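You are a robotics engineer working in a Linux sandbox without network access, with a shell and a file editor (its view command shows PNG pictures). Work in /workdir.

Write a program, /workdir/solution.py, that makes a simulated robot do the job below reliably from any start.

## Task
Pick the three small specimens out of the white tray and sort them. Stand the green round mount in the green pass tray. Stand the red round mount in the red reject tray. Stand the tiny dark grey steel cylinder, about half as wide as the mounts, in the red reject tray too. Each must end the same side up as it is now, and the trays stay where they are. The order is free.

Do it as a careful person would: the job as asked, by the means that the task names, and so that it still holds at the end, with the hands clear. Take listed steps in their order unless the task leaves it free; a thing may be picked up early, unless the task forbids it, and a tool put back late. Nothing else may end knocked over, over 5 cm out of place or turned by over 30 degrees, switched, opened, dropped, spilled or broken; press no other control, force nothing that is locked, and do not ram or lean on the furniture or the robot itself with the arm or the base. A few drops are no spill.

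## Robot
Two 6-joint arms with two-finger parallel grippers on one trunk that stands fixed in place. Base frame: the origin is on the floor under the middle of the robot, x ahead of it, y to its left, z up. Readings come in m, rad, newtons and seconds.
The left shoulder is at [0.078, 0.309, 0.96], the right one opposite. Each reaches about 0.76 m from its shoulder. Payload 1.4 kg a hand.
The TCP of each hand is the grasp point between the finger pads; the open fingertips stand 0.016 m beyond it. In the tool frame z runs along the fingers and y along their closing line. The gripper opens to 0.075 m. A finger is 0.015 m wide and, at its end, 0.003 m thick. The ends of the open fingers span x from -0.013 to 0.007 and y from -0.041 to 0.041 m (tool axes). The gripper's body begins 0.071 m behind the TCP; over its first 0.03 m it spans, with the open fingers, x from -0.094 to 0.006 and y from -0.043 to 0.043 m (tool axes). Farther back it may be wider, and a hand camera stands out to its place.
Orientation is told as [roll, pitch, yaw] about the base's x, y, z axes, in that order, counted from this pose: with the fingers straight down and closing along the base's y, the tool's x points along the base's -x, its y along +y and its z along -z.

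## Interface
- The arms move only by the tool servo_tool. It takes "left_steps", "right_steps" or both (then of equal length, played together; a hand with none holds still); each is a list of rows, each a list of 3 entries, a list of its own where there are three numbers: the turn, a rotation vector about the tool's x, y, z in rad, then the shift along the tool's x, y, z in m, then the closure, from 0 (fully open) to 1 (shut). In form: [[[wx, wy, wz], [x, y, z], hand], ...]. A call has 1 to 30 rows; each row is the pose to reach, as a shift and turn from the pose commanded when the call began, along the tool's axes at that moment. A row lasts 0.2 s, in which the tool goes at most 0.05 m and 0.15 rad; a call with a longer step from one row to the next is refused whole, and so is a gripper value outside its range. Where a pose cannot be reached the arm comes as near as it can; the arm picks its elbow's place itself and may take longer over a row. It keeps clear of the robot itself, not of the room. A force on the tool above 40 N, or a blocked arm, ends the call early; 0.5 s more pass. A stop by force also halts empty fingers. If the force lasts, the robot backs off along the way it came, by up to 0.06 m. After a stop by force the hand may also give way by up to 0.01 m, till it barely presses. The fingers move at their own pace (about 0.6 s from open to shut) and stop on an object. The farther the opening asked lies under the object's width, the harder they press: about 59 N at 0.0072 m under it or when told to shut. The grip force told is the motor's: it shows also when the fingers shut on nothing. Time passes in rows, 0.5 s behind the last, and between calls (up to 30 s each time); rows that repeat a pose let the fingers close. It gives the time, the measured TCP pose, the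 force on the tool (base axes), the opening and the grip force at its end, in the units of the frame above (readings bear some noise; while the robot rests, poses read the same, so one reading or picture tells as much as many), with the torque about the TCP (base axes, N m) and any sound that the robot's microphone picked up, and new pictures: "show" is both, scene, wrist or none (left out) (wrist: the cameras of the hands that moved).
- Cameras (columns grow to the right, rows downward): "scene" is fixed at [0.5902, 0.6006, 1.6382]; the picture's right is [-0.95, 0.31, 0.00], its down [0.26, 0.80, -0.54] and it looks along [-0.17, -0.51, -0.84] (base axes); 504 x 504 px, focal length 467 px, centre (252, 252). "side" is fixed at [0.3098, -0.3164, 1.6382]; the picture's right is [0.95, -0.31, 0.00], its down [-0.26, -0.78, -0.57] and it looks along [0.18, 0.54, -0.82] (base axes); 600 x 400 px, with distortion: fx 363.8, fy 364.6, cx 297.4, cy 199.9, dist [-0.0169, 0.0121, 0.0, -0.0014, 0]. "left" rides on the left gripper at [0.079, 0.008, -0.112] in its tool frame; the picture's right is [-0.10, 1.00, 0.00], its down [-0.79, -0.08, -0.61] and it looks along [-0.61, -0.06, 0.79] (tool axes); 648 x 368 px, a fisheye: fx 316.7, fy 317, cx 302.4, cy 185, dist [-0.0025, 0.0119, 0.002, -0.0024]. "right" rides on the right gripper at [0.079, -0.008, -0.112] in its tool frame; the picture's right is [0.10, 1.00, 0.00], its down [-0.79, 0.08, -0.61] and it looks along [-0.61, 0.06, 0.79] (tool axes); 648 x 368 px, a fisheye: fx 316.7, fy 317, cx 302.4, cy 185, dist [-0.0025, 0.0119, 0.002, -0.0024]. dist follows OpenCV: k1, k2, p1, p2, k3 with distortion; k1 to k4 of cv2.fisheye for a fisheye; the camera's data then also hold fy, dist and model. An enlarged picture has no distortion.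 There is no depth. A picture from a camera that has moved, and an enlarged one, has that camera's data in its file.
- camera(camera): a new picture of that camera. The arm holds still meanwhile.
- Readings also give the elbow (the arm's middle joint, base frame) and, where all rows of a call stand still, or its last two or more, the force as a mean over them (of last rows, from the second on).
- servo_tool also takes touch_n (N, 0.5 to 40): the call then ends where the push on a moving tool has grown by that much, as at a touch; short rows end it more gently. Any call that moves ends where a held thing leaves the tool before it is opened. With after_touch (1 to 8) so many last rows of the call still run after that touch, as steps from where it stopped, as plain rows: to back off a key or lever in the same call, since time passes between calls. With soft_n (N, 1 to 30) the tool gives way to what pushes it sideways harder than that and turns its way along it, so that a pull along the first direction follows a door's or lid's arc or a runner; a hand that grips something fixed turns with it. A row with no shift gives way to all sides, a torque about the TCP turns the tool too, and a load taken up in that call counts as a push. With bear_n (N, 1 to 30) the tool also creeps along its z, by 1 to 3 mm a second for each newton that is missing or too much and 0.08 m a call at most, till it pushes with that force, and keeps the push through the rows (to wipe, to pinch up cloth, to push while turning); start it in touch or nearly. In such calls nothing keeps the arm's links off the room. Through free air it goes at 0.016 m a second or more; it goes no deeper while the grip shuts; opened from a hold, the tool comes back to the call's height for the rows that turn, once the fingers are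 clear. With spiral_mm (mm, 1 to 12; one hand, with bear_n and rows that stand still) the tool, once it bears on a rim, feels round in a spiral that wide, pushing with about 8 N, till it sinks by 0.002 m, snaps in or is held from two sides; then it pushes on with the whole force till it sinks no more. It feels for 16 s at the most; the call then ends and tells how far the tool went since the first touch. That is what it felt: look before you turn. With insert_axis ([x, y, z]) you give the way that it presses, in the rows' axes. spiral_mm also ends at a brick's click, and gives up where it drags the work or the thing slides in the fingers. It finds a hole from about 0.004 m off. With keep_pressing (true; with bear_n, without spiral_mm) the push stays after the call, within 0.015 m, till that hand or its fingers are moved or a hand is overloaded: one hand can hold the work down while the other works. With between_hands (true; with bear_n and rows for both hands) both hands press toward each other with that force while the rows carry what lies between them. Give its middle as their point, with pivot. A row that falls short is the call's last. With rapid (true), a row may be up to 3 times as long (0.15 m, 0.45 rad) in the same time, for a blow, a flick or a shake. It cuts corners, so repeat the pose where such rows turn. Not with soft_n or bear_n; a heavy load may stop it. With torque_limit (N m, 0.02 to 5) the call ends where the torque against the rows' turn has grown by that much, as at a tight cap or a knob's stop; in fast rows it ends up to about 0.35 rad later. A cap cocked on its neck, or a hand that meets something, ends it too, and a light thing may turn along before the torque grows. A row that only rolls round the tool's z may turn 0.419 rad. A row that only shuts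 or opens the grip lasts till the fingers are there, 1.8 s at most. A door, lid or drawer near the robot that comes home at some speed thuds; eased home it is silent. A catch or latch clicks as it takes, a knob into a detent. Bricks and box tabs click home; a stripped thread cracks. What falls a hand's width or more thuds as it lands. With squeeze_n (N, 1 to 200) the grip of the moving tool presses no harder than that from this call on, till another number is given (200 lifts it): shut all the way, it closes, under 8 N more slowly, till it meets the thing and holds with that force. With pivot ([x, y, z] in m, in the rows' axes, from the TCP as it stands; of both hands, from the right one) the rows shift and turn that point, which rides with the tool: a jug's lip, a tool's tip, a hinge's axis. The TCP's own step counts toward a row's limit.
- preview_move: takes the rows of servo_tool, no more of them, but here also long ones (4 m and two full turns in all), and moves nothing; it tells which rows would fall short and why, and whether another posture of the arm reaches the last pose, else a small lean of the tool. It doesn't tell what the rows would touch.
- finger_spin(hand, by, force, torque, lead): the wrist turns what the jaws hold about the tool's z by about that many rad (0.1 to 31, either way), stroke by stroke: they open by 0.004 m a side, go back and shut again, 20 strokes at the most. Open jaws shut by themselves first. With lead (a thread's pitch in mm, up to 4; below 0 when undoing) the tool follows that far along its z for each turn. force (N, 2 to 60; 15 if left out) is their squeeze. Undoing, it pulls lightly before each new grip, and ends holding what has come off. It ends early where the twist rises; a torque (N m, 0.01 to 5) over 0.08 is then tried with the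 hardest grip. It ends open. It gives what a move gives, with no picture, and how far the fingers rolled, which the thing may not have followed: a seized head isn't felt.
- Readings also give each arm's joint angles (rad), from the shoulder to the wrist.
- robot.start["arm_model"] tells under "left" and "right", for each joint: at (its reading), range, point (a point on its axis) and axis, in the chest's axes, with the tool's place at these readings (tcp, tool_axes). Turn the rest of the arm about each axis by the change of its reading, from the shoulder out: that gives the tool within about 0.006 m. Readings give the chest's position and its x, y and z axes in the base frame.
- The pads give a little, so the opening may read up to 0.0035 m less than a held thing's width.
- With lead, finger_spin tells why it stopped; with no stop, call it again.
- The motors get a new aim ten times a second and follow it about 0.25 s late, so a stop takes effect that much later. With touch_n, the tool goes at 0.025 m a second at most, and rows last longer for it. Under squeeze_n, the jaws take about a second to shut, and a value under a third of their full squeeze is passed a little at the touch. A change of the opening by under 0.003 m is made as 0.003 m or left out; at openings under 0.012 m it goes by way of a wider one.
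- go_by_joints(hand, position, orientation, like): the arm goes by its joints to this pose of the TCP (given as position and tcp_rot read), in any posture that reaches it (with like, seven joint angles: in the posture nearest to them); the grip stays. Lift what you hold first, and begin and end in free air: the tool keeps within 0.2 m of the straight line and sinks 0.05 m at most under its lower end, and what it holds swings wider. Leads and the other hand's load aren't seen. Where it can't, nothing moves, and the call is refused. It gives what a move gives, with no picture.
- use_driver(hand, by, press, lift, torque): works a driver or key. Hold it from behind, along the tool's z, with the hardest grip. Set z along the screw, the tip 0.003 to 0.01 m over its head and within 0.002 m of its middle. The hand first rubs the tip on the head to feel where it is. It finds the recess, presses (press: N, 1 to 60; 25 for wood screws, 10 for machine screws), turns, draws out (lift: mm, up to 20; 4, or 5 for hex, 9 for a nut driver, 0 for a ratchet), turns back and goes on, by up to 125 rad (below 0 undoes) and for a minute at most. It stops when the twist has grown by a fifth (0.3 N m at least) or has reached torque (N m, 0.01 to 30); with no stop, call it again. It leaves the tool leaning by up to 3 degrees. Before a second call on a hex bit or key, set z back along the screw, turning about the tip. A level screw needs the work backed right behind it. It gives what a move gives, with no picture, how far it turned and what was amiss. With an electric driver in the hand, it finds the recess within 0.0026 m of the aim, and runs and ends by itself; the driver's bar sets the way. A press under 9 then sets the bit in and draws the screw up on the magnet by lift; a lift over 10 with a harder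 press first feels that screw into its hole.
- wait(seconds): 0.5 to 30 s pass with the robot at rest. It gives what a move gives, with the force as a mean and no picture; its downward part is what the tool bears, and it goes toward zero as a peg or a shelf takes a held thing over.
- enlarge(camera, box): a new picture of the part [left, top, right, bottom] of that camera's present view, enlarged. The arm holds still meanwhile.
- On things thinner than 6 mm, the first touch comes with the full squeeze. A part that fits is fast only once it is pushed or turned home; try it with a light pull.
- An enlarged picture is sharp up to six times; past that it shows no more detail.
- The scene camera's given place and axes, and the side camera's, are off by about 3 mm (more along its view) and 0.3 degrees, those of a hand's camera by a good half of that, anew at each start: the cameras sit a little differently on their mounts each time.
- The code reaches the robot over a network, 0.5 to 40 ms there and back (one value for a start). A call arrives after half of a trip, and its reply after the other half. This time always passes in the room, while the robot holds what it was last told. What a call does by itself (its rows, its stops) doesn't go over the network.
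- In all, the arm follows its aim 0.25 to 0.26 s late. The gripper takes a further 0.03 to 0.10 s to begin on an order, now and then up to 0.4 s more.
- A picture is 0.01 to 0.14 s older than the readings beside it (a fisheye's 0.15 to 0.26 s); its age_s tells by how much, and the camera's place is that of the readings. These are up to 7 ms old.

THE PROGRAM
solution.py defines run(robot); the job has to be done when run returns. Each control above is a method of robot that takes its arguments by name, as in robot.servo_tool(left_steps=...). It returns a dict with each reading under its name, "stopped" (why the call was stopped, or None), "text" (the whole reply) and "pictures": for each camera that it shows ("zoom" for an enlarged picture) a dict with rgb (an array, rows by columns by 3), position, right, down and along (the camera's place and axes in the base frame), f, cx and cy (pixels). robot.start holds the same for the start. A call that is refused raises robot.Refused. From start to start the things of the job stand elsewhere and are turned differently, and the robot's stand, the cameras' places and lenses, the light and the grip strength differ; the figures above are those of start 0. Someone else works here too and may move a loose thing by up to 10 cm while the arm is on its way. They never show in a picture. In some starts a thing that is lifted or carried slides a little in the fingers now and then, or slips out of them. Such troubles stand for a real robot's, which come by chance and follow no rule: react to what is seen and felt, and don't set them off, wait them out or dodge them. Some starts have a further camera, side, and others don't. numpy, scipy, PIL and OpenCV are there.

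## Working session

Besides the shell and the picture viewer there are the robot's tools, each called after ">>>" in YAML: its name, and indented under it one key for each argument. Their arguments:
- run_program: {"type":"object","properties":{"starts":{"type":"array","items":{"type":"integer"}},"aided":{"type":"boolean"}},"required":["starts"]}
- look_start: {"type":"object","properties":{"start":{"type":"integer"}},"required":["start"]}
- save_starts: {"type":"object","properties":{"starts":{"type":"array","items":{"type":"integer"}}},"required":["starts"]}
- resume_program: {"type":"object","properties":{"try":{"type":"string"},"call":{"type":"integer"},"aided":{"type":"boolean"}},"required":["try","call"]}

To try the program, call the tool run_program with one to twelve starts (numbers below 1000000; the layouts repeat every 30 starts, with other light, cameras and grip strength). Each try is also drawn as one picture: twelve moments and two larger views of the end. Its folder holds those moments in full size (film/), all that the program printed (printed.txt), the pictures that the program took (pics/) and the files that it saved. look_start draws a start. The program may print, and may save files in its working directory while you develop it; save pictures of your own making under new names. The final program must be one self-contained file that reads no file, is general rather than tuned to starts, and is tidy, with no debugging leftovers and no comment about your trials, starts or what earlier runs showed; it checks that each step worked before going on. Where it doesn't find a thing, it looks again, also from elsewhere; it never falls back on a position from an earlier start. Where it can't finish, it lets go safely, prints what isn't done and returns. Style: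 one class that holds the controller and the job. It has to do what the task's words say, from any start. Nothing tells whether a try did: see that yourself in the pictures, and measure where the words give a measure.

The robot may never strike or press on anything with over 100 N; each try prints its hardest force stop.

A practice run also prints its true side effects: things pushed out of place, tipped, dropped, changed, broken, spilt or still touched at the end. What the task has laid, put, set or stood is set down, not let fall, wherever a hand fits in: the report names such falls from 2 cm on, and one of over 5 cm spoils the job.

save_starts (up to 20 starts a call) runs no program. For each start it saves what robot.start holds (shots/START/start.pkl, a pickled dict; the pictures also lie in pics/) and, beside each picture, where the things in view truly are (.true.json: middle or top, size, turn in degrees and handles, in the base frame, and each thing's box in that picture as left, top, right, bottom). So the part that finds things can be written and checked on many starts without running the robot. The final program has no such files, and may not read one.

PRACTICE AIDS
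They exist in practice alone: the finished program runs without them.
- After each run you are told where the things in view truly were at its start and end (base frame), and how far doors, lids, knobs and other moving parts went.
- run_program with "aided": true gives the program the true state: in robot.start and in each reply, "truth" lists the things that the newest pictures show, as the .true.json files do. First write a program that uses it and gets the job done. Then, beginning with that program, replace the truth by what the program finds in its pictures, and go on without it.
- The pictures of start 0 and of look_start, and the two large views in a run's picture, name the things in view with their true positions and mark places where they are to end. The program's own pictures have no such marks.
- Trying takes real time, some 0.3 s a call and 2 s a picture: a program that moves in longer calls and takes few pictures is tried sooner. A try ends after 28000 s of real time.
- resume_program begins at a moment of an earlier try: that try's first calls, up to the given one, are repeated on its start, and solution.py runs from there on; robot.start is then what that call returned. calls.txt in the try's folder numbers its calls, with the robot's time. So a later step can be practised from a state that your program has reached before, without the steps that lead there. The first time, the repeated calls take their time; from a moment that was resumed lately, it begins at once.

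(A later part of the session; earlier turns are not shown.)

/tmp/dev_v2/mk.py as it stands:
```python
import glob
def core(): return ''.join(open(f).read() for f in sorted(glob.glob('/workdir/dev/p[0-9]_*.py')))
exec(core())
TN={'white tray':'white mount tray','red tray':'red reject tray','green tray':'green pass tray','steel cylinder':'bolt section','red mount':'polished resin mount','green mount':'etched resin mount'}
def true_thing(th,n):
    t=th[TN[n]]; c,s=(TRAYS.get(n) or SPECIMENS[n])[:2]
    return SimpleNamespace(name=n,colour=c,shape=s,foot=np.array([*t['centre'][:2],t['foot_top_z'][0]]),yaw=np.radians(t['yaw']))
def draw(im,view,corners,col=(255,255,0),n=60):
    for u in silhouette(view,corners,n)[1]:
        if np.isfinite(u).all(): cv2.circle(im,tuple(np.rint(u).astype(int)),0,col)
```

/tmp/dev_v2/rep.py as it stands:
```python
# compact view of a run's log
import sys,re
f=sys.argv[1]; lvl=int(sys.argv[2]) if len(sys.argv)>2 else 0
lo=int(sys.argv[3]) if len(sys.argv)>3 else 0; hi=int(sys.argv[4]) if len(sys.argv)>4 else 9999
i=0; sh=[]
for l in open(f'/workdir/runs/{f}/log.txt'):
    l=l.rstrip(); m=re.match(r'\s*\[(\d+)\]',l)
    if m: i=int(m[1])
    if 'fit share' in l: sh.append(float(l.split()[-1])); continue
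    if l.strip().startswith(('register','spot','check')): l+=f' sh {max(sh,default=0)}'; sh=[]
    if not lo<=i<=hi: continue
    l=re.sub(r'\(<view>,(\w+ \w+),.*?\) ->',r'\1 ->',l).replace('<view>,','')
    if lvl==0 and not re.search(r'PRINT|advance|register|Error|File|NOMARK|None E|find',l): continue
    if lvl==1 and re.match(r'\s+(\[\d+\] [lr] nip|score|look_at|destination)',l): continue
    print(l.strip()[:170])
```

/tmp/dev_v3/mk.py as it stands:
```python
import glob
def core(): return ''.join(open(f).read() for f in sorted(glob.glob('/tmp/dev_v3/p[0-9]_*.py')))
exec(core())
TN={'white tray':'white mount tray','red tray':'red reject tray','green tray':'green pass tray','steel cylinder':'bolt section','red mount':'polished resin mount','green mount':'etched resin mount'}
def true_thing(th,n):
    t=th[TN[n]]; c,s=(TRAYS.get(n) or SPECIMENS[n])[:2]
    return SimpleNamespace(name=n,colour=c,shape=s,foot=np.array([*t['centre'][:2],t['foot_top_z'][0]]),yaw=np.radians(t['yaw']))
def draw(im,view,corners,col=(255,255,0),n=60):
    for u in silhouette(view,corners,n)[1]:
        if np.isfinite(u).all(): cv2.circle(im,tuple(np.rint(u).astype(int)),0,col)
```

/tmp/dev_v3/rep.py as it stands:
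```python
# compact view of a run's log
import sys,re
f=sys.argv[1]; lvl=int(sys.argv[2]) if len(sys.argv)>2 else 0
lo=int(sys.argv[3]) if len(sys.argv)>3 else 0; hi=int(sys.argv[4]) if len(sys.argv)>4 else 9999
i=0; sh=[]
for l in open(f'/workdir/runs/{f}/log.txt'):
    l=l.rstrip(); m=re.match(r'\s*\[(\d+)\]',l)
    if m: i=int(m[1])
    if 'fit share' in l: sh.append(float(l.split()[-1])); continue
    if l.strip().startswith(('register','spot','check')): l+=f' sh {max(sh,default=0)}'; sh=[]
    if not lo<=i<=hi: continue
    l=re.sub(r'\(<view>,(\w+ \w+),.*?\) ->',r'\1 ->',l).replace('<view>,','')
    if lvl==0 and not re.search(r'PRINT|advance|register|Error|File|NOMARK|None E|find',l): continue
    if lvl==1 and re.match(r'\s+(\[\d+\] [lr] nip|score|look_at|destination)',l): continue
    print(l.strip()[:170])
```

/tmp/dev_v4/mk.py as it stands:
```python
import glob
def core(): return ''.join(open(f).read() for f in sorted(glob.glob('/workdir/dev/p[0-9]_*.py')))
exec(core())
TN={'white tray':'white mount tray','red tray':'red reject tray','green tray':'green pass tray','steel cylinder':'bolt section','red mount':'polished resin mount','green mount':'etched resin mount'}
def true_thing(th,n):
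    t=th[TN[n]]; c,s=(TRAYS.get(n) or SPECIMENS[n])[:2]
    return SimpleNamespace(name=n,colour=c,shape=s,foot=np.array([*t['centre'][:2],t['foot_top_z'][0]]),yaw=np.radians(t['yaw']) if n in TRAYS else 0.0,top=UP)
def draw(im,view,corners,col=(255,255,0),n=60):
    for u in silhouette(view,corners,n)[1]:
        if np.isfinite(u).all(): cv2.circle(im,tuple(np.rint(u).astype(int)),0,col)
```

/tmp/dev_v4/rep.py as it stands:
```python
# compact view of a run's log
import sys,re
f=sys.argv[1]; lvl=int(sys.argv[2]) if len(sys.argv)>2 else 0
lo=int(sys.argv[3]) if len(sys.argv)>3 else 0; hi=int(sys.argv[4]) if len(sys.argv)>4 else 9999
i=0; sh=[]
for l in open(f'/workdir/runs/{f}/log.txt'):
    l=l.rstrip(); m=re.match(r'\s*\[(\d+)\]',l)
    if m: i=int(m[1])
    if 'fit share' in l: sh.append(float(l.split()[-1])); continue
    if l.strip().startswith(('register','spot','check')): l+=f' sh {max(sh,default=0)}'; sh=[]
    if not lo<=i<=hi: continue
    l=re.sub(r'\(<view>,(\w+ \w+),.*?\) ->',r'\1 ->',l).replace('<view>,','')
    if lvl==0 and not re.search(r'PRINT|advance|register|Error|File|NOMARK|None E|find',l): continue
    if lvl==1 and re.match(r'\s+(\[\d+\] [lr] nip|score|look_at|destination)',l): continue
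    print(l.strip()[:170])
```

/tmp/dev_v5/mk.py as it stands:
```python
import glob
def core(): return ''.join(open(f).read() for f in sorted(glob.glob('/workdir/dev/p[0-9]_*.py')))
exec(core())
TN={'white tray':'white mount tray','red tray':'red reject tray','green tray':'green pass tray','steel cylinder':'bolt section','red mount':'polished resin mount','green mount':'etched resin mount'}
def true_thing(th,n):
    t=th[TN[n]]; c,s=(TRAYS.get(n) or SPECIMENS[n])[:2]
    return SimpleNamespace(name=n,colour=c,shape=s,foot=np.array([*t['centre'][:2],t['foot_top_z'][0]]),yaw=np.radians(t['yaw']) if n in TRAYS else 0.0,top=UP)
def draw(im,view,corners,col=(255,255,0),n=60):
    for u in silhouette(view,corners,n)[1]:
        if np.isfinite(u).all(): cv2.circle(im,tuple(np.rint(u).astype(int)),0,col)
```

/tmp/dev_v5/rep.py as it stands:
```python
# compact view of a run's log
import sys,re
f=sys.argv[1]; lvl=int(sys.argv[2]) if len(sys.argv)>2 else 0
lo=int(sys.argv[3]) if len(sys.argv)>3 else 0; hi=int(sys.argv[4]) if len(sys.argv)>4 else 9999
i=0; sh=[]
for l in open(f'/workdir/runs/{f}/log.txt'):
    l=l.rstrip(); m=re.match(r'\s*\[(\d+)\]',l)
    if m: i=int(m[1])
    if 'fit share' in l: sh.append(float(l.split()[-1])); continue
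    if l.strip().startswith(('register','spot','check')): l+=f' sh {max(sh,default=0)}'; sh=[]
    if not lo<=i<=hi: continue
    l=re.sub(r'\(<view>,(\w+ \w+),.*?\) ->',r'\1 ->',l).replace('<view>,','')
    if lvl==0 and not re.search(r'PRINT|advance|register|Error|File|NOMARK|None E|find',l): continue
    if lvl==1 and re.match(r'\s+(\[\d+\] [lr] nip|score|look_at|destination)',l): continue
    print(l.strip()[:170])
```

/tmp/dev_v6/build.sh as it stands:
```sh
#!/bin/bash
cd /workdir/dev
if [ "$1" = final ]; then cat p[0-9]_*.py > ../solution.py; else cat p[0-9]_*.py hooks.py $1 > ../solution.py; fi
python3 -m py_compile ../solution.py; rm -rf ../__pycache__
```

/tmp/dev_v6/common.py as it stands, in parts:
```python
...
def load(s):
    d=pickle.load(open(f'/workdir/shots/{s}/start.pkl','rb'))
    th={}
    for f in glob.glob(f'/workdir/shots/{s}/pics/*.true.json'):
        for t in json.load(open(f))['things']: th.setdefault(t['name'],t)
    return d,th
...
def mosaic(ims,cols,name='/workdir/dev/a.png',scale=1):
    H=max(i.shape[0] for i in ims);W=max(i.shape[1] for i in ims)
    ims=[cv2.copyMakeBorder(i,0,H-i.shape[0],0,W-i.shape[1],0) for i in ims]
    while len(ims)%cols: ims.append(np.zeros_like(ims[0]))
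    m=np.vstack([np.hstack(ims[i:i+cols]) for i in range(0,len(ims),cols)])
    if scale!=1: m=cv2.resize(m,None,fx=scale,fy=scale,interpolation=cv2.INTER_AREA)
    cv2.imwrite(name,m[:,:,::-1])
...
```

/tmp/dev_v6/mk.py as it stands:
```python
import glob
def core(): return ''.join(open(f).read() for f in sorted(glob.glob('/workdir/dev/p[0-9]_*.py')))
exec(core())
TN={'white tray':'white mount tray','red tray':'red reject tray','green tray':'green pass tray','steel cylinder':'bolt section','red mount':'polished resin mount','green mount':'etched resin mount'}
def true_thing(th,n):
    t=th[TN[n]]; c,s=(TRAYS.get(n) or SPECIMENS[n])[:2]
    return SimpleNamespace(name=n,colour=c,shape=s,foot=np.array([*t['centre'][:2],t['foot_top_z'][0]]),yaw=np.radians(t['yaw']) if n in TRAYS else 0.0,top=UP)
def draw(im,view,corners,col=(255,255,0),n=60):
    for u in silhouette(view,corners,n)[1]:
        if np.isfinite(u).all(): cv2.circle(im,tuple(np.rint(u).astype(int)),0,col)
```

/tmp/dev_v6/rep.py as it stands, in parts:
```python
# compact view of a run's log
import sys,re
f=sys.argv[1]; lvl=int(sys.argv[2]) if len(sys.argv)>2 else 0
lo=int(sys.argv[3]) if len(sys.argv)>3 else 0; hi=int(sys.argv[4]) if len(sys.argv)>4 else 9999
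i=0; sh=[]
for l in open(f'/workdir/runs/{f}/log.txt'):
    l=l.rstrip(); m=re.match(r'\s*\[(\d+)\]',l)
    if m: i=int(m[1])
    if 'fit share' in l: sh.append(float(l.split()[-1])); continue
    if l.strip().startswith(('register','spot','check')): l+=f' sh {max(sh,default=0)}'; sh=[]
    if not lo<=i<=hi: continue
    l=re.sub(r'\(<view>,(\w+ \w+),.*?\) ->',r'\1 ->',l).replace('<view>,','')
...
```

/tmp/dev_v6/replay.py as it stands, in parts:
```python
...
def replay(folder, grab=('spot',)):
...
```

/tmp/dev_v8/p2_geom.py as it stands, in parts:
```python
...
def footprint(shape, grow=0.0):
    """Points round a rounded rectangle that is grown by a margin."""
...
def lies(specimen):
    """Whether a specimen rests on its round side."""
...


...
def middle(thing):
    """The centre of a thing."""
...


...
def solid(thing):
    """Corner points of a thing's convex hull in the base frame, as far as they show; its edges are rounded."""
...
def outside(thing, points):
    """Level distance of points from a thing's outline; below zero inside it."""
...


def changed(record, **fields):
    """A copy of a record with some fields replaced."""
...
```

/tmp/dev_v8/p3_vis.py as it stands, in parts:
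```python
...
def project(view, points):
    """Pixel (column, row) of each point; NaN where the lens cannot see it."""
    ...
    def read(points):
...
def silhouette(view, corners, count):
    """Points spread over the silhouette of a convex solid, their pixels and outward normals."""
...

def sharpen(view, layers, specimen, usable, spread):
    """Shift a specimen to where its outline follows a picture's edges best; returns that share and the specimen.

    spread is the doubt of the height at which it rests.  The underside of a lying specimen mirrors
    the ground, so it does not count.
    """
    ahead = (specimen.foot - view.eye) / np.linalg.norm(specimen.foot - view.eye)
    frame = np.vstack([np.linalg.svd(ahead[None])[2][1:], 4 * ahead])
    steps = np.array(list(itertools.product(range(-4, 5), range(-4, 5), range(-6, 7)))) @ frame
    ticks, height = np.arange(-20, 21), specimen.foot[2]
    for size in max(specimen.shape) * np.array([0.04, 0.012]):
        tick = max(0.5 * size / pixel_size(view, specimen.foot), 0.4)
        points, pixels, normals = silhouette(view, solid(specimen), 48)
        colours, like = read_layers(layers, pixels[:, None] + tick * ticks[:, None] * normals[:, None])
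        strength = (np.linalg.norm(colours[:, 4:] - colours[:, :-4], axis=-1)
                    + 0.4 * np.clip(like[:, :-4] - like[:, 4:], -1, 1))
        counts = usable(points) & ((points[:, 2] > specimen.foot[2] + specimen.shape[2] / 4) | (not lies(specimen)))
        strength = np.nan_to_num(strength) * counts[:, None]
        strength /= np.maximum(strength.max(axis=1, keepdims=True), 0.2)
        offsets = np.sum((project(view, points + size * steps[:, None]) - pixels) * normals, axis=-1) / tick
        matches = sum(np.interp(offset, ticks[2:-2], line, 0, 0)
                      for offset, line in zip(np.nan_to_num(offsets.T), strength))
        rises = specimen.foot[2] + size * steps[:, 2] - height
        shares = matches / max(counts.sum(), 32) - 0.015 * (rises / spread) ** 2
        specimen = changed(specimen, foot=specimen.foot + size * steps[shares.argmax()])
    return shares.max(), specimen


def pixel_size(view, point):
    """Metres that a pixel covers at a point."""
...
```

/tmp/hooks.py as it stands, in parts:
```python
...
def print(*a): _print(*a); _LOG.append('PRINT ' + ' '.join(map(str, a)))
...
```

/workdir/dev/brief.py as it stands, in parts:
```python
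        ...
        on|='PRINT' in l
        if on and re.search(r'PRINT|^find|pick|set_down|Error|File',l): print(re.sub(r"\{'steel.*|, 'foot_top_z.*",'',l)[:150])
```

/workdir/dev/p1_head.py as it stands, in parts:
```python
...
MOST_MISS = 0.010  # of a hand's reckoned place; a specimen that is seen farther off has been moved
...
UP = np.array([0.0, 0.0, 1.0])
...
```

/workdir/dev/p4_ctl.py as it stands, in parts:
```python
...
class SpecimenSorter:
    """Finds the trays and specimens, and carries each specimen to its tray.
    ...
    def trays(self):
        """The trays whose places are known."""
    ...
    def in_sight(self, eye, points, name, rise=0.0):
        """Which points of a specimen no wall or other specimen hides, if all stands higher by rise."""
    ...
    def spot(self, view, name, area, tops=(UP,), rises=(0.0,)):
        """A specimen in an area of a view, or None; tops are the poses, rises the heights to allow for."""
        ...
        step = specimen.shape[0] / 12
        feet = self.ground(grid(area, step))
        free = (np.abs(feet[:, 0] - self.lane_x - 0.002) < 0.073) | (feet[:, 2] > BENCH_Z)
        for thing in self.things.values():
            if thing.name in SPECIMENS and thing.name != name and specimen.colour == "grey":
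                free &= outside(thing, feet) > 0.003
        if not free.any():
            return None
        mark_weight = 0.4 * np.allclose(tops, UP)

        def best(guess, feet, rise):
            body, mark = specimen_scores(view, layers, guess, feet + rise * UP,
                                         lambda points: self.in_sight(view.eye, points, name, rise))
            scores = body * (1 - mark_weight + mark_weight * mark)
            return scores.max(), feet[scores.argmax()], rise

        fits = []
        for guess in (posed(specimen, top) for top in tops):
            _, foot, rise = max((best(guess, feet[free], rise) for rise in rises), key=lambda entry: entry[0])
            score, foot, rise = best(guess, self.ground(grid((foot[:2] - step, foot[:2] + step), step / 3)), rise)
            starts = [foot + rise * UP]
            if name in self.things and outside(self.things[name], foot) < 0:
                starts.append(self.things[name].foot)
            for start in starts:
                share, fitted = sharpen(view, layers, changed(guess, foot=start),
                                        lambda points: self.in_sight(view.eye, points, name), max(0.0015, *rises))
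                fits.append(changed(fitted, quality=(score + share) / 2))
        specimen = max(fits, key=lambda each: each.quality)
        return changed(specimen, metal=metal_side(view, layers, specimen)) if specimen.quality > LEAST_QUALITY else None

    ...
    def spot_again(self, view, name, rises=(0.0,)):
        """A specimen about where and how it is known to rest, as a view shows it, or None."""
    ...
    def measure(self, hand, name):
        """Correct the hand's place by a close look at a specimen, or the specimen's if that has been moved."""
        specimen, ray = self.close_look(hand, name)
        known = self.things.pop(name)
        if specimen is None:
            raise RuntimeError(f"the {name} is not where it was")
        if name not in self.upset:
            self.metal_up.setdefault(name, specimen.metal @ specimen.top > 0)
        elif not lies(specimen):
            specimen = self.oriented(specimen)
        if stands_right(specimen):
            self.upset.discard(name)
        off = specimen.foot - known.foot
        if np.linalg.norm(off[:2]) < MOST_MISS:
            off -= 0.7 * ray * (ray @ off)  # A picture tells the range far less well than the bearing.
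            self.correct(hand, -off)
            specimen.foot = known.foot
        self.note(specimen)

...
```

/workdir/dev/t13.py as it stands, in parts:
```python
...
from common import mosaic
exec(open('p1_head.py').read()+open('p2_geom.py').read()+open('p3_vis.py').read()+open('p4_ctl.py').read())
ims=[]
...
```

```bash
cd /workdir/dev; for s in 73 75; do python3 rep.py 024_start$s 1 | awk '/DROP/{on=1} on' | grep -E "PRINT|^find|pick|spot steel|measure \(.,steel|lower|approach \(.,steel" | sed -E "s/\{'steel.*//; s/ E \[.*\] nip/ nip/; s/, 'yaw.*//; s/ sh [0-9.]+$//" | awk '/DROP/{n=0} {print}' | grep -vE "lower.*False|green|red mount" | cut -c1-140 | head -48; echo; done
```

```text
PRINT DROP steel cylinder at [423.5, 235.4, 837.5]
PRINT Trouble: the steel cylinder has left the fingers.
lower (L,[431.3, -55.0, 809.0]) -> True
lower (L,[429.6, 111.6, 809.0]) -> True
spot steel cylinder -> <steel cylinder [422.4, 247.6, 804.5] 0  0.81 M+1>
spot steel cylinder -> <steel cylinder [418.9, 249.6, 803.8] 0  0.72 M+1>
find (steel cylinder) -> None <steel cylinder [422.4, 247.6, 804.0] 0  0.81 M+1>
PRINT TRUTH {'centre': [0.419, 0.247, 0.809]
spot steel cylinder -> <steel cylinder [422.0, 249.2, 804.4] 0  0.70 M+1>
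spot steel cylinder -> <steel cylinder [425.0, 234.9, 791.9] 0  0.70 M+1>
measure (L,steel cylinder) -> None nip [420.2, 252.5, 850.6] was [0.0, 0.0, 0.0] 0.0
spot steel cylinder -> <steel cylinder [420.9, 247.5, 803.7] 0  0.92 M+1>
measure (L,steel cylinder) -> None nip [423.3, 235.8, 847.9] was [0.0, 0.0, 0.0] 0.0
spot steel cylinder -> <steel cylinder [422.2, 247.7, 801.5] 0  0.76 M+1>
measure (L,steel cylinder) -> None nip [418.2, 247.1, 852.1] was [1.2, 1.0, -1.8] 0.0
approach (L,steel cylinder,0.698) -> <grip 40 -75 0.0045 0.024>
[113] t170.9 pick (L,steel cylinder,<grip 40 -75 0.0045 0.024>)
spot steel cylinder -> <steel cylinder [424.4, 232.8, 795.3] 0  0.69 M-1>
measure (L,steel cylinder) -> None nip [420.5, 247.5, 817.8] was [0.0, 0.0, 0.0] 0.0
PRINT Trouble: the steel cylinder is not between the fingers.
PRINT Trouble: no hand can bring the steel cylinder to its tray.
spot steel cylinder -> <steel cylinder [422.4, 247.5, 804.4] 0  0.80 M+1>
spot steel cylinder -> <steel cylinder [419.0, 249.7, 803.7] 0  0.70 M+1>
find (steel cylinder) -> None <steel cylinder [422.4, 247.5, 804.0] 0  0.80 M+1>
PRINT TRUTH {'centre': [0.419, 0.247, 0.809]
spot steel cylinder -> <steel cylinder [422.1, 248.8, 804.4] 0  0.68 M+1>
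spot steel cylinder -> <steel cylinder [422.2, 248.8, 804.3] 0  0.68 M+1>
spot steel cylinder -> <steel cylinder [423.9, 235.2, 794.5] 0  0.81 M+1>
measure (L,steel cylinder) -> None nip [420.7, 251.5, 850.9] was [0.0, 0.0, 0.0] 0.0
spot steel cylinder -> <steel cylinder [423.7, 247.3, 803.6] 0  0.84 M+1>
measure (L,steel cylinder) -> None nip [421.6, 235.8, 847.5] was [0.0, 0.0, 0.0] 0.0
approach (L,steel cylinder,0.698) -> <grip 40 -0 0.0025 0.030>
[131] t199.7 pick (L,steel cylinder,<grip 40 -0 0.0025 0.030>)
spot steel cylinder -> <steel cylinder [427.8, 248.9, 802.8] 0  0.85 M+1>
measure (L,steel cylinder) -> None nip [422.5, 245.6, 818.7] was [1.5, 1.7, 0.0] 0.0
PRINT Trouble: the fingers missed the steel cylinder.
spot steel cylinder -> <steel cylinder [422.5, 249.3, 804.5] 0  0.74 M+1>
spot steel cylinder -> <steel cylinder [418.8, 251.1, 804.0] 0  0.84 M+1>
find (steel cylinder) -> None <steel cylinder [418.8, 251.1, 804.0] 0  0.84 M+1>
PRINT TRUTH {'centre': [0.419, 0.248, 0.809]
spot steel cylinder -> <steel cylinder [423.3, 248.1, 803.5] 0  0.77 M+1>
spot steel cylinder -> <steel cylinder [423.0, 240.8, 797.8] 0  0.76 M+1>
measure (L,steel cylinder) -> None nip [423.4, 252.5, 852.4] was [-1.5, -2.1, -2.4] 0.0
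approach (L,steel cylinder,0.698) -> <grip 40 -75 0.0045 0.030>
[152] t244.4 pick (L,steel cylinder,<grip 40 -75 0.0045 0.030>)
spot steel cylinder -> <steel cylinder [424.0, 244.7, 802.9] 0  0.86 M+1>
measure (L,steel cylinder) -> None nip [423.1, 249.5, 818.1] was [0.2, -1.2, -0.0] 0.0
lower (L,[423.3, 248.1, 808.5]) -> True

PRINT DROP steel cylinder at [478.1, 258.6, 837.5]
PRINT Trouble: the steel cylinder has left the fingers.
spot steel cylinder -> <steel cylinder [477.0, 275.9, 804.2] 0  0.71 M+1>
spot steel cylinder -> <steel cylinder [479.8, 273.5, 804.4] 0  0.75 M+1>
find (steel cylinder) -> None <steel cylinder [479.8, 273.5, 804.0] 0  0.75 M+1>
PRINT TRUTH {'centre': [0.479, 0.274, 0.809]
spot steel cylinder -> <steel cylinder [477.1, 272.6, 804.0] 0  0.77 M+1>
lower (L,[489.1, -90.3, 809.0]) -> True
spot steel cylinder -> <steel cylinder [479.1, 274.5, 804.0] 0  0.78 M+1>
lower (L,[497.2, 108.7, 809.0]) -> True
spot steel cylinder -> <steel cylinder [479.6, 276.3, 803.8] 0  0.80 M+1>
spot steel cylinder -> <steel cylinder [479.8, 268.4, 798.2] 0  0.74 M+1>
measure (L,steel cylinder) -> None nip [479.3, 282.1, 853.7] was [-1.1, -2.6, -1.9] 0.0
approach (L,steel cylinder,0.698) -> <grip 40 -75 0.0045 0.030>
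[101] t149.9 pick (L,steel cylinder,<grip 40 -75 0.0045 0.030>)
spot steel cylinder -> <steel cylinder [482.8, 262.1, 794.9] 0  0.75 M-1>
measure (L,steel cylinder) -> None nip [480.0, 276.5, 818.2] was [0.0, 0.0, 0.0] 0.0
PRINT Trouble: the steel cylinder is not between the fingers.
spot steel cylinder -> <steel cylinder [479.5, 276.3, 804.6] 0  0.69 M+1>
spot steel cylinder -> <steel cylinder [479.4, 276.4, 804.4] 0  0.69 M+1>
spot steel cylinder -> <steel cylinder [479.2, 273.8, 800.8] 0  0.75 M+1>
measure (L,steel cylinder) -> None nip [478.2, 281.0, 852.3] was [-0.7, -0.4, -1.7] 0.0
approach (L,steel cylinder,0.698) -> <grip 40 -75 0.0045 0.030>
[113] t168.7 pick (L,steel cylinder,<grip 40 -75 0.0045 0.030>)
spot steel cylinder -> <steel cylinder [481.5, 264.3, 796.2] 0  0.72 M-1>
measure (L,steel cylinder) -> None nip [481.4, 275.9, 818.0] was [0.0, 0.0, 0.0] 0.0
PRINT Trouble: the steel cylinder is not between the fingers.
spot steel cylinder -> <steel cylinder [479.7, 276.5, 804.3] 0  0.73 M+1>
spot steel cylinder -> <steel cylinder [480.0, 276.5, 804.1] 0  0.74 M+1>
spot steel cylinder -> <steel cylinder [480.3, 269.2, 797.5] 0  0.80 M+1>
measure (L,steel cylinder) -> None nip [480.5, 282.3, 853.6] was [-1.0, -1.9, -2.6] 0.0
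approach (L,steel cylinder,0.698) -> <grip 40 -75 0.0045 0.030>
[124] t186.7 pick (L,steel cylinder,<grip 40 -75 0.0045 0.030>)
spot steel cylinder -> <steel cylinder [483.1, 263.1, 795.9] 0  0.74 M-1>
measure (L,steel cylinder) -> None nip [479.6, 279.4, 818.0] was [0.0, 0.0, 0.0] 0.0
PRINT Trouble: the steel cylinder is not between the fingers.
spot steel cylinder -> <steel cylinder [480.8, 276.7, 803.8] 0  0.77 M+1>
spot steel cylinder -> <steel cylinder [479.9, 272.2, 799.1] 0  0.87 M+1>
measure (L,steel cylinder) -> None nip [481.1, 281.1, 853.9] was [-1.7, -1.0, -2.4] 0.0
approach (L,steel cylinder,0.698) -> <grip 40 -75 0.0045 0.030>
[135] t204.7 pick (L,steel cylinder,<grip 40 -75 0.0045 0.030>)
spot steel cylinder -> <steel cylinder [482.0, 270.9, 799.7] 0  0.81 M-1>
measure (L,steel cylinder) -> None nip [480.7, 281.8, 820.8] was [0.3, -1.3, -2.1] 0.0
lower (L,[496.6, 59.3, 808.5]) -> True
spot steel cylinder -> <steel cylinder [503.7, 57.9, 804.3] 0  0.90 M+1>
PRINT TRUTH {'centre': [0.488, -0.092, 0.814]
PRINT TRUTH {'centre': [0.494, 0.105, 0.814]
spot steel cylinder -> <steel cylinder [499.4, 59.0, 804.0] 0  0.93 M+1>
```

```bash
cd /workdir/dev; cat > t37.py <<'E'
# collect close looks of recent runs
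import sys,pickle,glob; from replay import replay
out=[]
for f in sys.argv[2:]:
    try: o=replay(f)
    except Exception as e: print(f,repr(e)[:80]); continue
    for e in o:
        if len(e['args'])==5 and len(e['args'][4])>1:
            e['args'][0].rgb=e['args'][0].rgb.astype('uint8'); out.append(e)
pickle.dump(out,open(sys.argv[1],'wb')); print(len(out))
E
(timeout 560 python3 t37.py /tmp/cl1.pkl ../runs/024_* ../runs/023_start7[356] & timeout 560 python3 t37.py /tmp/cl2.pkl ../runs/020_* ../runs/023_start7[014]; wait)
```

```text
92
104
```

```bash
cd /workdir/dev; cat > t38.py <<'E'
# rerun the close looks; show rise and quality where they differ or are far off
import sys,pickle; from common import *; from mk import *
import mk
if len(sys.argv)>2: exec(sys.argv[2],vars(mk))
E=pickle.load(open('/tmp/cl1.pkl','rb'))+pickle.load(open('/tmp/cl2.pkl','rb'))
d,th=load(0); S=SpecimenSorter(SimpleNamespace(start=d)); D={}; ims=[]
for e in E:
    v,name,area,tops,rises=e['args']; v=changed(v,rgb=v.rgb.astype(np.float32)); S.things=e['things']
    if sys.argv[1] not in name: continue
    S.lane_x=S.things['white tray'].foot[0]; k=S.things[name]
    o=S.spot_again(v,name,mk.__dict__.get('RISES',rises)); old=e['out']
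    wall=min(abs(outside(t,k.foot)+.002)-.002 for t in S.trays())-k.shape[0]/2
    if not o: print(e['run'],e['i'],name,'NONE',old and round(old.quality,2)); continue
    r=1000*(o.foot[2]-k.foot[2]); D.setdefault((name,wall<.008,lies(k)),[]).append([r,100*o.quality])
    if abs(r)>5 and wall<.008:
        print(e['run'],e['i'],name[:5],f'wall {wall*1000:.0f} rise {r:.1f} q {o.quality:.2f}')
        s=o; c=project(v,middle(s)); r=int(1.0*s.shape[0]/pixel_size(v,s.foot)); x,y=int(c[0])-r,int(c[1])-r
        k=260/(2*r); im=cv2.warpAffine(v.rgb.astype(np.uint8),np.array([[k,0,-x*k],[0,k,-y*k]]),(260,260),flags=cv2.INTER_CUBIC)
        for p in silhouette(v,solid(s),48)[1]: cv2.circle(im,tuple(np.int32((p-[x,y])*k)),1,(255,0,0),-1)
        ims.append(im[::-1,::-1].copy())
for k,v in sorted(D.items()): print(k,len(v),np.mean(v,0).round(1),np.std(v,0).round(1))
if ims: mosaic(ims[:12],6)
E
python3 t38.py steel
```

```text
024_start73 16 steel cylinder NONE None
024_start73 108 steel wall -0 rise -12.1 q 0.70
024_start73 118 steel wall -2 rise -8.7 q 0.69
024_start73 129 steel wall -0 rise -9.5 q 0.81
024_start73 152 steel wall -2 rise -6.2 q 0.76
024_start75 101 steel wall -0 rise -5.8 q 0.74
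024_start75 106 steel wall -0 rise -9.1 q 0.75
024_start75 118 steel wall -0 rise -7.8 q 0.72
024_start75 124 steel wall -0 rise -6.5 q 0.80
024_start75 129 steel wall -0 rise -8.1 q 0.74
024_start79 16 steel cylinder NONE None
023_start73 17 steel cylinder NONE None
023_start75 103 steel wall -0 rise -5.8 q 0.78
023_start75 105 steel wall -8 rise 5.1 q 0.92
023_start75 143 steel wall -2 rise -5.5 q 0.85
023_start75 145 steel wall -9 rise 5.8 q 0.87
023_start75 149 steel wall -4 rise -12.1 q 0.64
('steel cylinder', np.False_, np.False_) 47 [-0.5 90.6] [1.  1.4]
('steel cylinder', np.True_, np.False_) 27 [-4.1 78.9] [4.7 7.2]
```

View /workdir/dev/a.png

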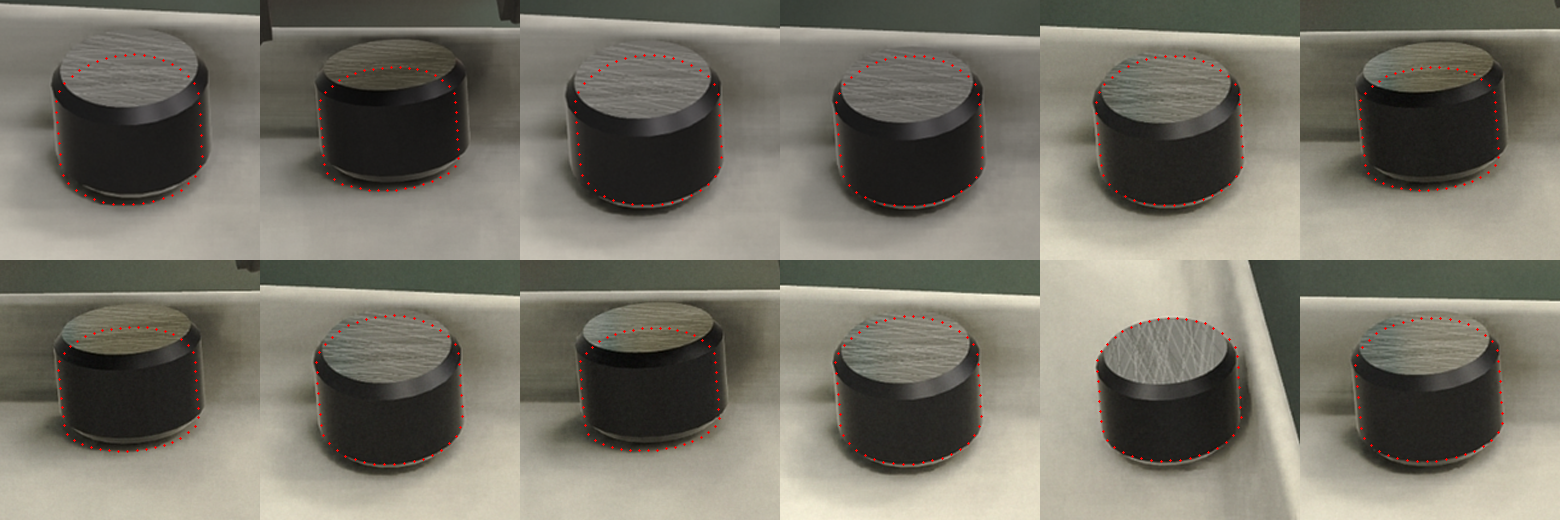

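```bash
cd /workdir/dev; (python3 t38.py mount | tail -5 > /tmp/o1 &) ; python3 - <<'E'
import time; time.sleep(3)
f='p3_vis.py'; s=open(f).read()
def rep(a,b,n=1):
    global s
    assert s.count(a)==n,(a,s.count(a)); s=s.replace(a,b)
rep('''        points, pixels, normals = silhouette(view, solid(specimen), 48)
''','''        parts = [silhouette(view, solid(specimen), 48)]
        if specimen.colour == "grey" and not lies(specimen):
            parts.append(silhouette(view, solid(specimen)[:len(footprint(specimen.shape))], 24))
        points, pixels, normals = (np.vstack(column) for column in zip(*parts))
''')
open(f,'w').write(s)
E
python3 t38.py steel; sleep 20; cat /tmp/o1
```

```text
024_start73 16 steel cylinder NONE None
024_start73 118 steel wall -2 rise 7.5 q 0.70
024_start79 16 steel cylinder NONE None
023_start73 17 steel cylinder NONE None
023_start75 105 steel wall -8 rise 5.1 q 0.85
023_start75 145 steel wall -9 rise 5.8 q 0.80
023_start75 149 steel wall -4 rise -12.4 q 0.67
('steel cylinder', np.False_, np.False_) 47 [-0.2 85.8] [1.  1.5]
('steel cylinder', np.True_, np.False_) 27 [-0.9 77.9] [4.1 5.9]
('green mount', np.False_, np.True_) 1 [-0.9 91.1] [0. 0.]
('green mount', np.True_, np.False_) 1 [15.4 78.7] [0. 0.]
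('red mount', np.False_, np.False_) 56 [-2.3 84. ] [2.4 8.2]
('red mount', np.False_, np.True_) 4 [-1.  77.9] [11.2 13.9]
('red mount', np.True_, np.False_) 2 [ 0.3 89.9] [0.9 1.9]
```

```bash
cd /workdir/dev; sed -i 's/    if abs(r)>5 and wall<.008:/    if (abs(r)>6 and wall<.008) or (e["i"]%13==0 and len(ims)<9):/; s/for p in silhouette(v,solid(s),48)\[1\]:/for p in np.vstack([silhouette(v,solid(s),48)[1],silhouette(v,solid(s)[:36],24)[1]]):/' t38.py; python3 t38.py steel
```

```text
024_start73 16 steel cylinder NONE None
024_start73 118 steel wall -2 rise 7.5 q 0.70
024_start79 16 steel cylinder NONE None
024_start79 26 steel wall 16 rise -1.3 q 0.83
023_start73 17 steel cylinder NONE None
023_start73 26 steel wall 15 rise -0.6 q 0.83
023_start75 143 steel wall -2 rise -3.8 q 0.82
023_start75 149 steel wall -4 rise -12.4 q 0.67
('steel cylinder', np.False_, np.False_) 47 [-0.2 85.8] [1.  1.5]
('steel cylinder', np.True_, np.False_) 27 [-0.9 77.9] [4.1 5.9]
```

View /workdir/dev/a.png

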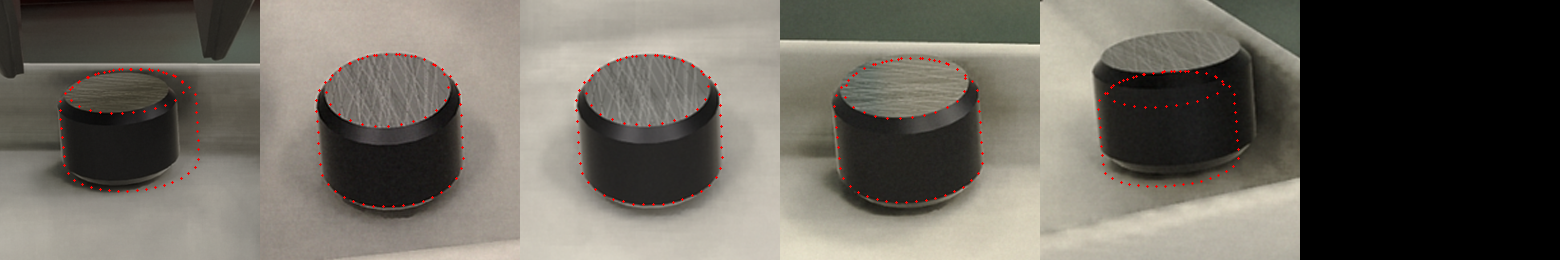

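```bash
cd /workdir/dev; python3 - <<'E'
def rep(a,b,n=1):
    global s
    assert s.count(a)==n,(a,s.count(a)); s=s.replace(a,b)
f='p3_vis.py'; s=open(f).read()
rep("def sharpen(view, layers, specimen, usable, spread):","def sharpen(view, layers, specimen, usable, height, spread):")
rep('''    spread is the doubt of the height at which it rests.  The underside of a lying specimen mirrors
    the ground, so it does not count.
''','''    spread is the doubt of the height at which it rests.  The underside of a lying specimen mirrors
    the ground, so it does not count.  The steel's bright face fades into a white wall, so the near
    rim of that face counts too.
''')
rep("    ticks, height = np.arange(-20, 21), specimen.foot[2]\n","    ticks = np.arange(-20, 21)\n")
open(f,'w').write(s)
f='p4_ctl.py'; s=open(f).read()
rep('''        mark_weight = 0.4 * np.allclose(tops, UP)
''','''        mark_weight = 0.4 * np.allclose(tops, UP)
        spread = max(0.0015, max(rises) / 2)
''')
rep("            return scores.max(), feet[scores.argmax()], rise\n","            return scores.max() - 0.015 * (rise / spread) ** 2, feet[scores.argmax()], rise\n")
rep("lambda points: self.in_sight(view.eye, points, name), max(0.0015, *rises))","lambda points: self.in_sight(view.eye, points, name), foot[2], spread)")
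rep('''        if np.linalg.norm(off[:2]) < MOST_MISS:
            off -= 0.7 * ray * (ray @ off)  # A picture tells the range far less well than the bearing.
''','''        off -= 0.5 * ray * (ray @ off)  # A picture tells the range less well than the bearing.
        if np.linalg.norm(off[:2]) < MOST_MISS:
''')
open(f,'w').write(s)
E
(python3 t38.py mount | tail -9 > /tmp/o1 &  python3 t38.py steel; wait);  cat /tmp/o1
```

```text
024_start73 16 steel cylinder NONE None
024_start79 16 steel cylinder NONE None
024_start79 26 steel wall 16 rise -1.3 q 0.82
023_start73 17 steel cylinder NONE None
023_start73 26 steel wall 15 rise -0.6 q 0.83
023_start75 143 steel wall -2 rise -3.8 q 0.81
023_start75 145 steel wall -9 rise 6.0 q 0.77
('steel cylinder', np.False_, np.False_) 47 [-0.2 85.6] [0.9 1.6]
('steel cylinder', np.True_, np.False_) 27 [-0.6 77.2] [3.1 5.9]
020_start29 104 red m wall 19 rise -5.8 q 0.73
020_start7 46 green mount NONE None
020_start7 156 green wall 32 rise 0.9 q 0.80
('green mount', np.False_, np.False_) 53 [-1.  86.2] [1.7 5.9]
('green mount', np.False_, np.True_) 1 [-0.9 91.1] [0. 0.]
('green mount', np.True_, np.False_) 1 [ 8.2 60.4] [0. 0.]
('red mount', np.False_, np.False_) 56 [-2.  83.5] [2.3 8.1]
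('red mount', np.False_, np.True_) 3 [-0.7 80.7] [ 0.1 15.5]
('red mount', np.True_, np.False_) 2 [ 0.3 89.8] [0.9 1.8]
```

```bash
cd /workdir/dev; sed -i 's/    if (abs(r)>6 and wall<.008) or (e\["i"\]%13==0 and len(ims)<9):/    if abs(r)>6 or o.quality<.68:/; s/q {o.quality:.2f}.)/q {o.quality:.2f}'"'"',old and (old.foot.round(4),round(old.quality,2)),k.foot.round(4),o.foot.round(4))/' t38.py; python3 t38.py mount | cut -c1-200
```

```text
024_start78 102 green mount NONE None
024_start78 110 green wall -13 rise 8.2 q 0.60 (array([0.449 , 0.0788, 0.8194]), np.float64(0.79)) [0.4491 0.0848 0.804 ] [0.4531 0.0682 0.8122]
023_start76 102 red mount NONE 0.63
023_start76 105 red m wall 34 rise -0.8 q 0.59 (array([0.425 , 0.3262, 0.8055]), np.float64(0.65)) [0.4373 0.3264 0.804 ] [0.4479 0.3297 0.8032]
020_start34 50 green wall 14 rise -6.2 q 0.86 (array([0.424 , 0.1224, 0.7983]), np.float64(0.88)) [0.4254 0.1215 0.804 ] [0.4244 0.123  0.7978]
020_start7 46 green mount NONE None
023_start74 108 red m wall 10 rise -6.1 q 0.91 (array([0.4323, 0.0193, 0.7979]), np.float64(0.94)) [0.435  0.0185 0.804 ] [0.4323 0.0193 0.7979]
('green mount', np.False_, np.False_) 53 [-1.  86.2] [1.7 5.9]
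('green mount', np.False_, np.True_) 1 [-0.9 91.1] [0. 0.]
('green mount', np.True_, np.False_) 1 [ 8.2 60.4] [0. 0.]
('red mount', np.False_, np.False_) 56 [-2.  83.5] [2.3 8.1]
('red mount', np.False_, np.True_) 3 [-0.7 80.7] [ 0.1 15.5]
('red mount', np.True_, np.False_) 2 [ 0.3 89.8] [0.9 1.8]
```

View /workdir/dev/a.png

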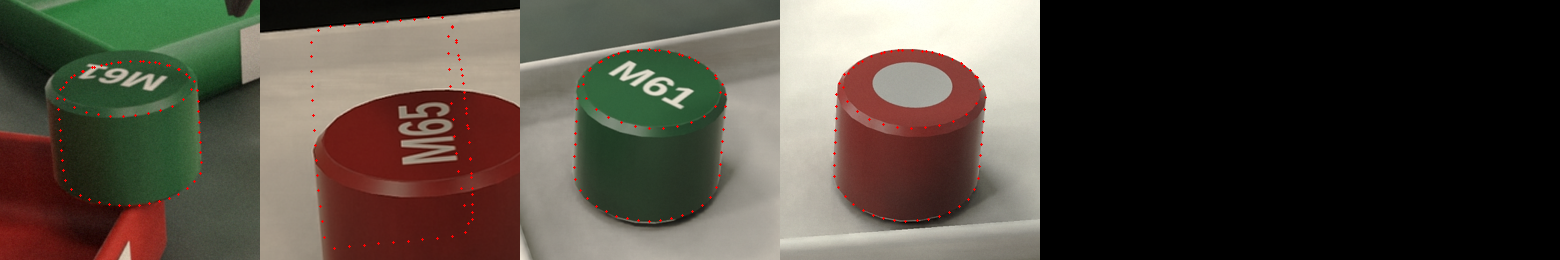

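```bash
cd /workdir/dev; cat > t39.py <<'E'
import sys,pickle; from replay import replay; from common import *; from mk import *
d,th=load(0); S=SpecimenSorter(SimpleNamespace(start=d)); D={}
for f in sys.argv[1:]:
    for e in replay(f):
        a=e['args']
        if a[1]!='steel cylinder' or (len(a)==5 and len(a[4])>1): continue
        S.things=e['things']; S.lane_x=S.things['white tray'].foot[0] if e['i']>8 else np.inf
        o=S.spot(*a); old=e['out']; kind='hand' if a[0].eye[2]<1.2 else 'scene' if a[0].eye[1]>0 else 'side'
        if bool(o)!=bool(old): print(e['run'],e['i'],kind,'old',old and round(old.quality,2),'new',o and round(o.quality,2))
        elif o:
            D.setdefault(kind,[]).append([100*old.quality,100*o.quality,1000*np.linalg.norm((o.foot-old.foot)[:2]),o.top@old.top>.9,o.metal@old.metal>0])
for k,v in D.items(): print(k,len(v),np.mean(v,0).round(2),np.min(v,0).round(1),np.max(v,0).round(1))
E
(timeout 570 python3 t39.py ../runs/020_* ../runs/024_start7[35] >/tmp/o1 2>&1 & timeout 570 python3 t39.py ../runs/021_*  > /tmp/o2 2>&1; wait); cat /tmp/o1 /tmp/o2
```

```text
scene 22 [88.25 83.09  0.29  0.91  0.91] [71.5 67.7  0.   0.   0. ] [94.1 89.3  0.7  1.   1. ]
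hand 27 [83.63 77.86  0.76  1.    1.  ] [68.1 61.8  0.   1.   1. ] [96.  90.8  1.8  1.   1. ]
side 12 [86.21 83.94  0.24  1.    1.  ] [70.1 71.6  0.   1.   1. ] [93.9 90.1  0.7  1.   1. ]
scene 13 [89.61 85.24  0.32  1.    1.  ] [72.5 71.8  0.   1.   1. ] [94.2 89.6  1.2  1.   1. ]
hand 20 [92.32 87.19  1.26  1.    1.  ] [87.4 78.4  0.   1.   1. ] [94.9 90.3  3.1  1.   1. ]
side 17 [89.21 84.92  0.4   1.    1.  ] [80.9 76.7  0.   1.   1. ] [94.  90.6  0.7  1.   1. ]
```

```bash
cd /workdir/dev; python3 - <<'E'
def rep(a,b,n=1):
    global s
    assert s.count(a)==n,(a,s.count(a)); s=s.replace(a,b)
f='p3_vis.py'; s=open(f).read()
rep('''if specimen.colour == "grey" and not lies(specimen):''','''if specimen.colour == "grey" and not lies(specimen) and np.linalg.norm(specimen.foot - view.eye) < 0.21:''')
rep('''The steel's bright face fades into a white wall, so the near
    rim of that face counts too.''','''The steel's bright face fades into a white wall, so in a close
    look the near rim of that face counts too.''')
open(f,'w').write(s)
E
python3 - <<'E'
import pickle,numpy as np,sys
sys.path.insert(0,'/workdir/dev')
E=pickle.load(open('/tmp/cl1.pkl','rb'))+pickle.load(open('/tmp/cl2.pkl','rb'))
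d=[np.linalg.norm(e['args'][0].eye-e['things'][e['args'][1]].foot) for e in E]; print(np.quantile(d,[0,.5,.95,1]))
E
(timeout 570 python3 t39.py ../runs/020_start2* ../runs/024_start7[35] >/tmp/o1 2>&1 & python3 t38.py steel | tail -2; wait); cat /tmp/o1; ./build.sh x_slip.py
```

```text
[0.14744008 0.16614668 0.17455473 0.1760872 ]
('steel cylinder', np.False_, np.False_) 47 [-0.2 85.6] [0.9 1.6]
('steel cylinder', np.True_, np.False_) 27 [-0.6 77.2] [3.1 5.9]
scene 15 [86.49 86.49  0.    1.    1.  ] [71.5 71.5  0.   1.   1. ] [93.2 93.2  0.   1.   1. ]
hand 19 [79.89 79.42  0.13  1.    1.  ] [68.1 68.1  0.   1.   1. ] [94.3 91.2  1.8  1.   1. ]
side 7 [84.64 84.64  0.    1.    1.  ] [70.1 70.1  0.   1.   1. ] [93.9 93.9  0.   1.   1. ]
```

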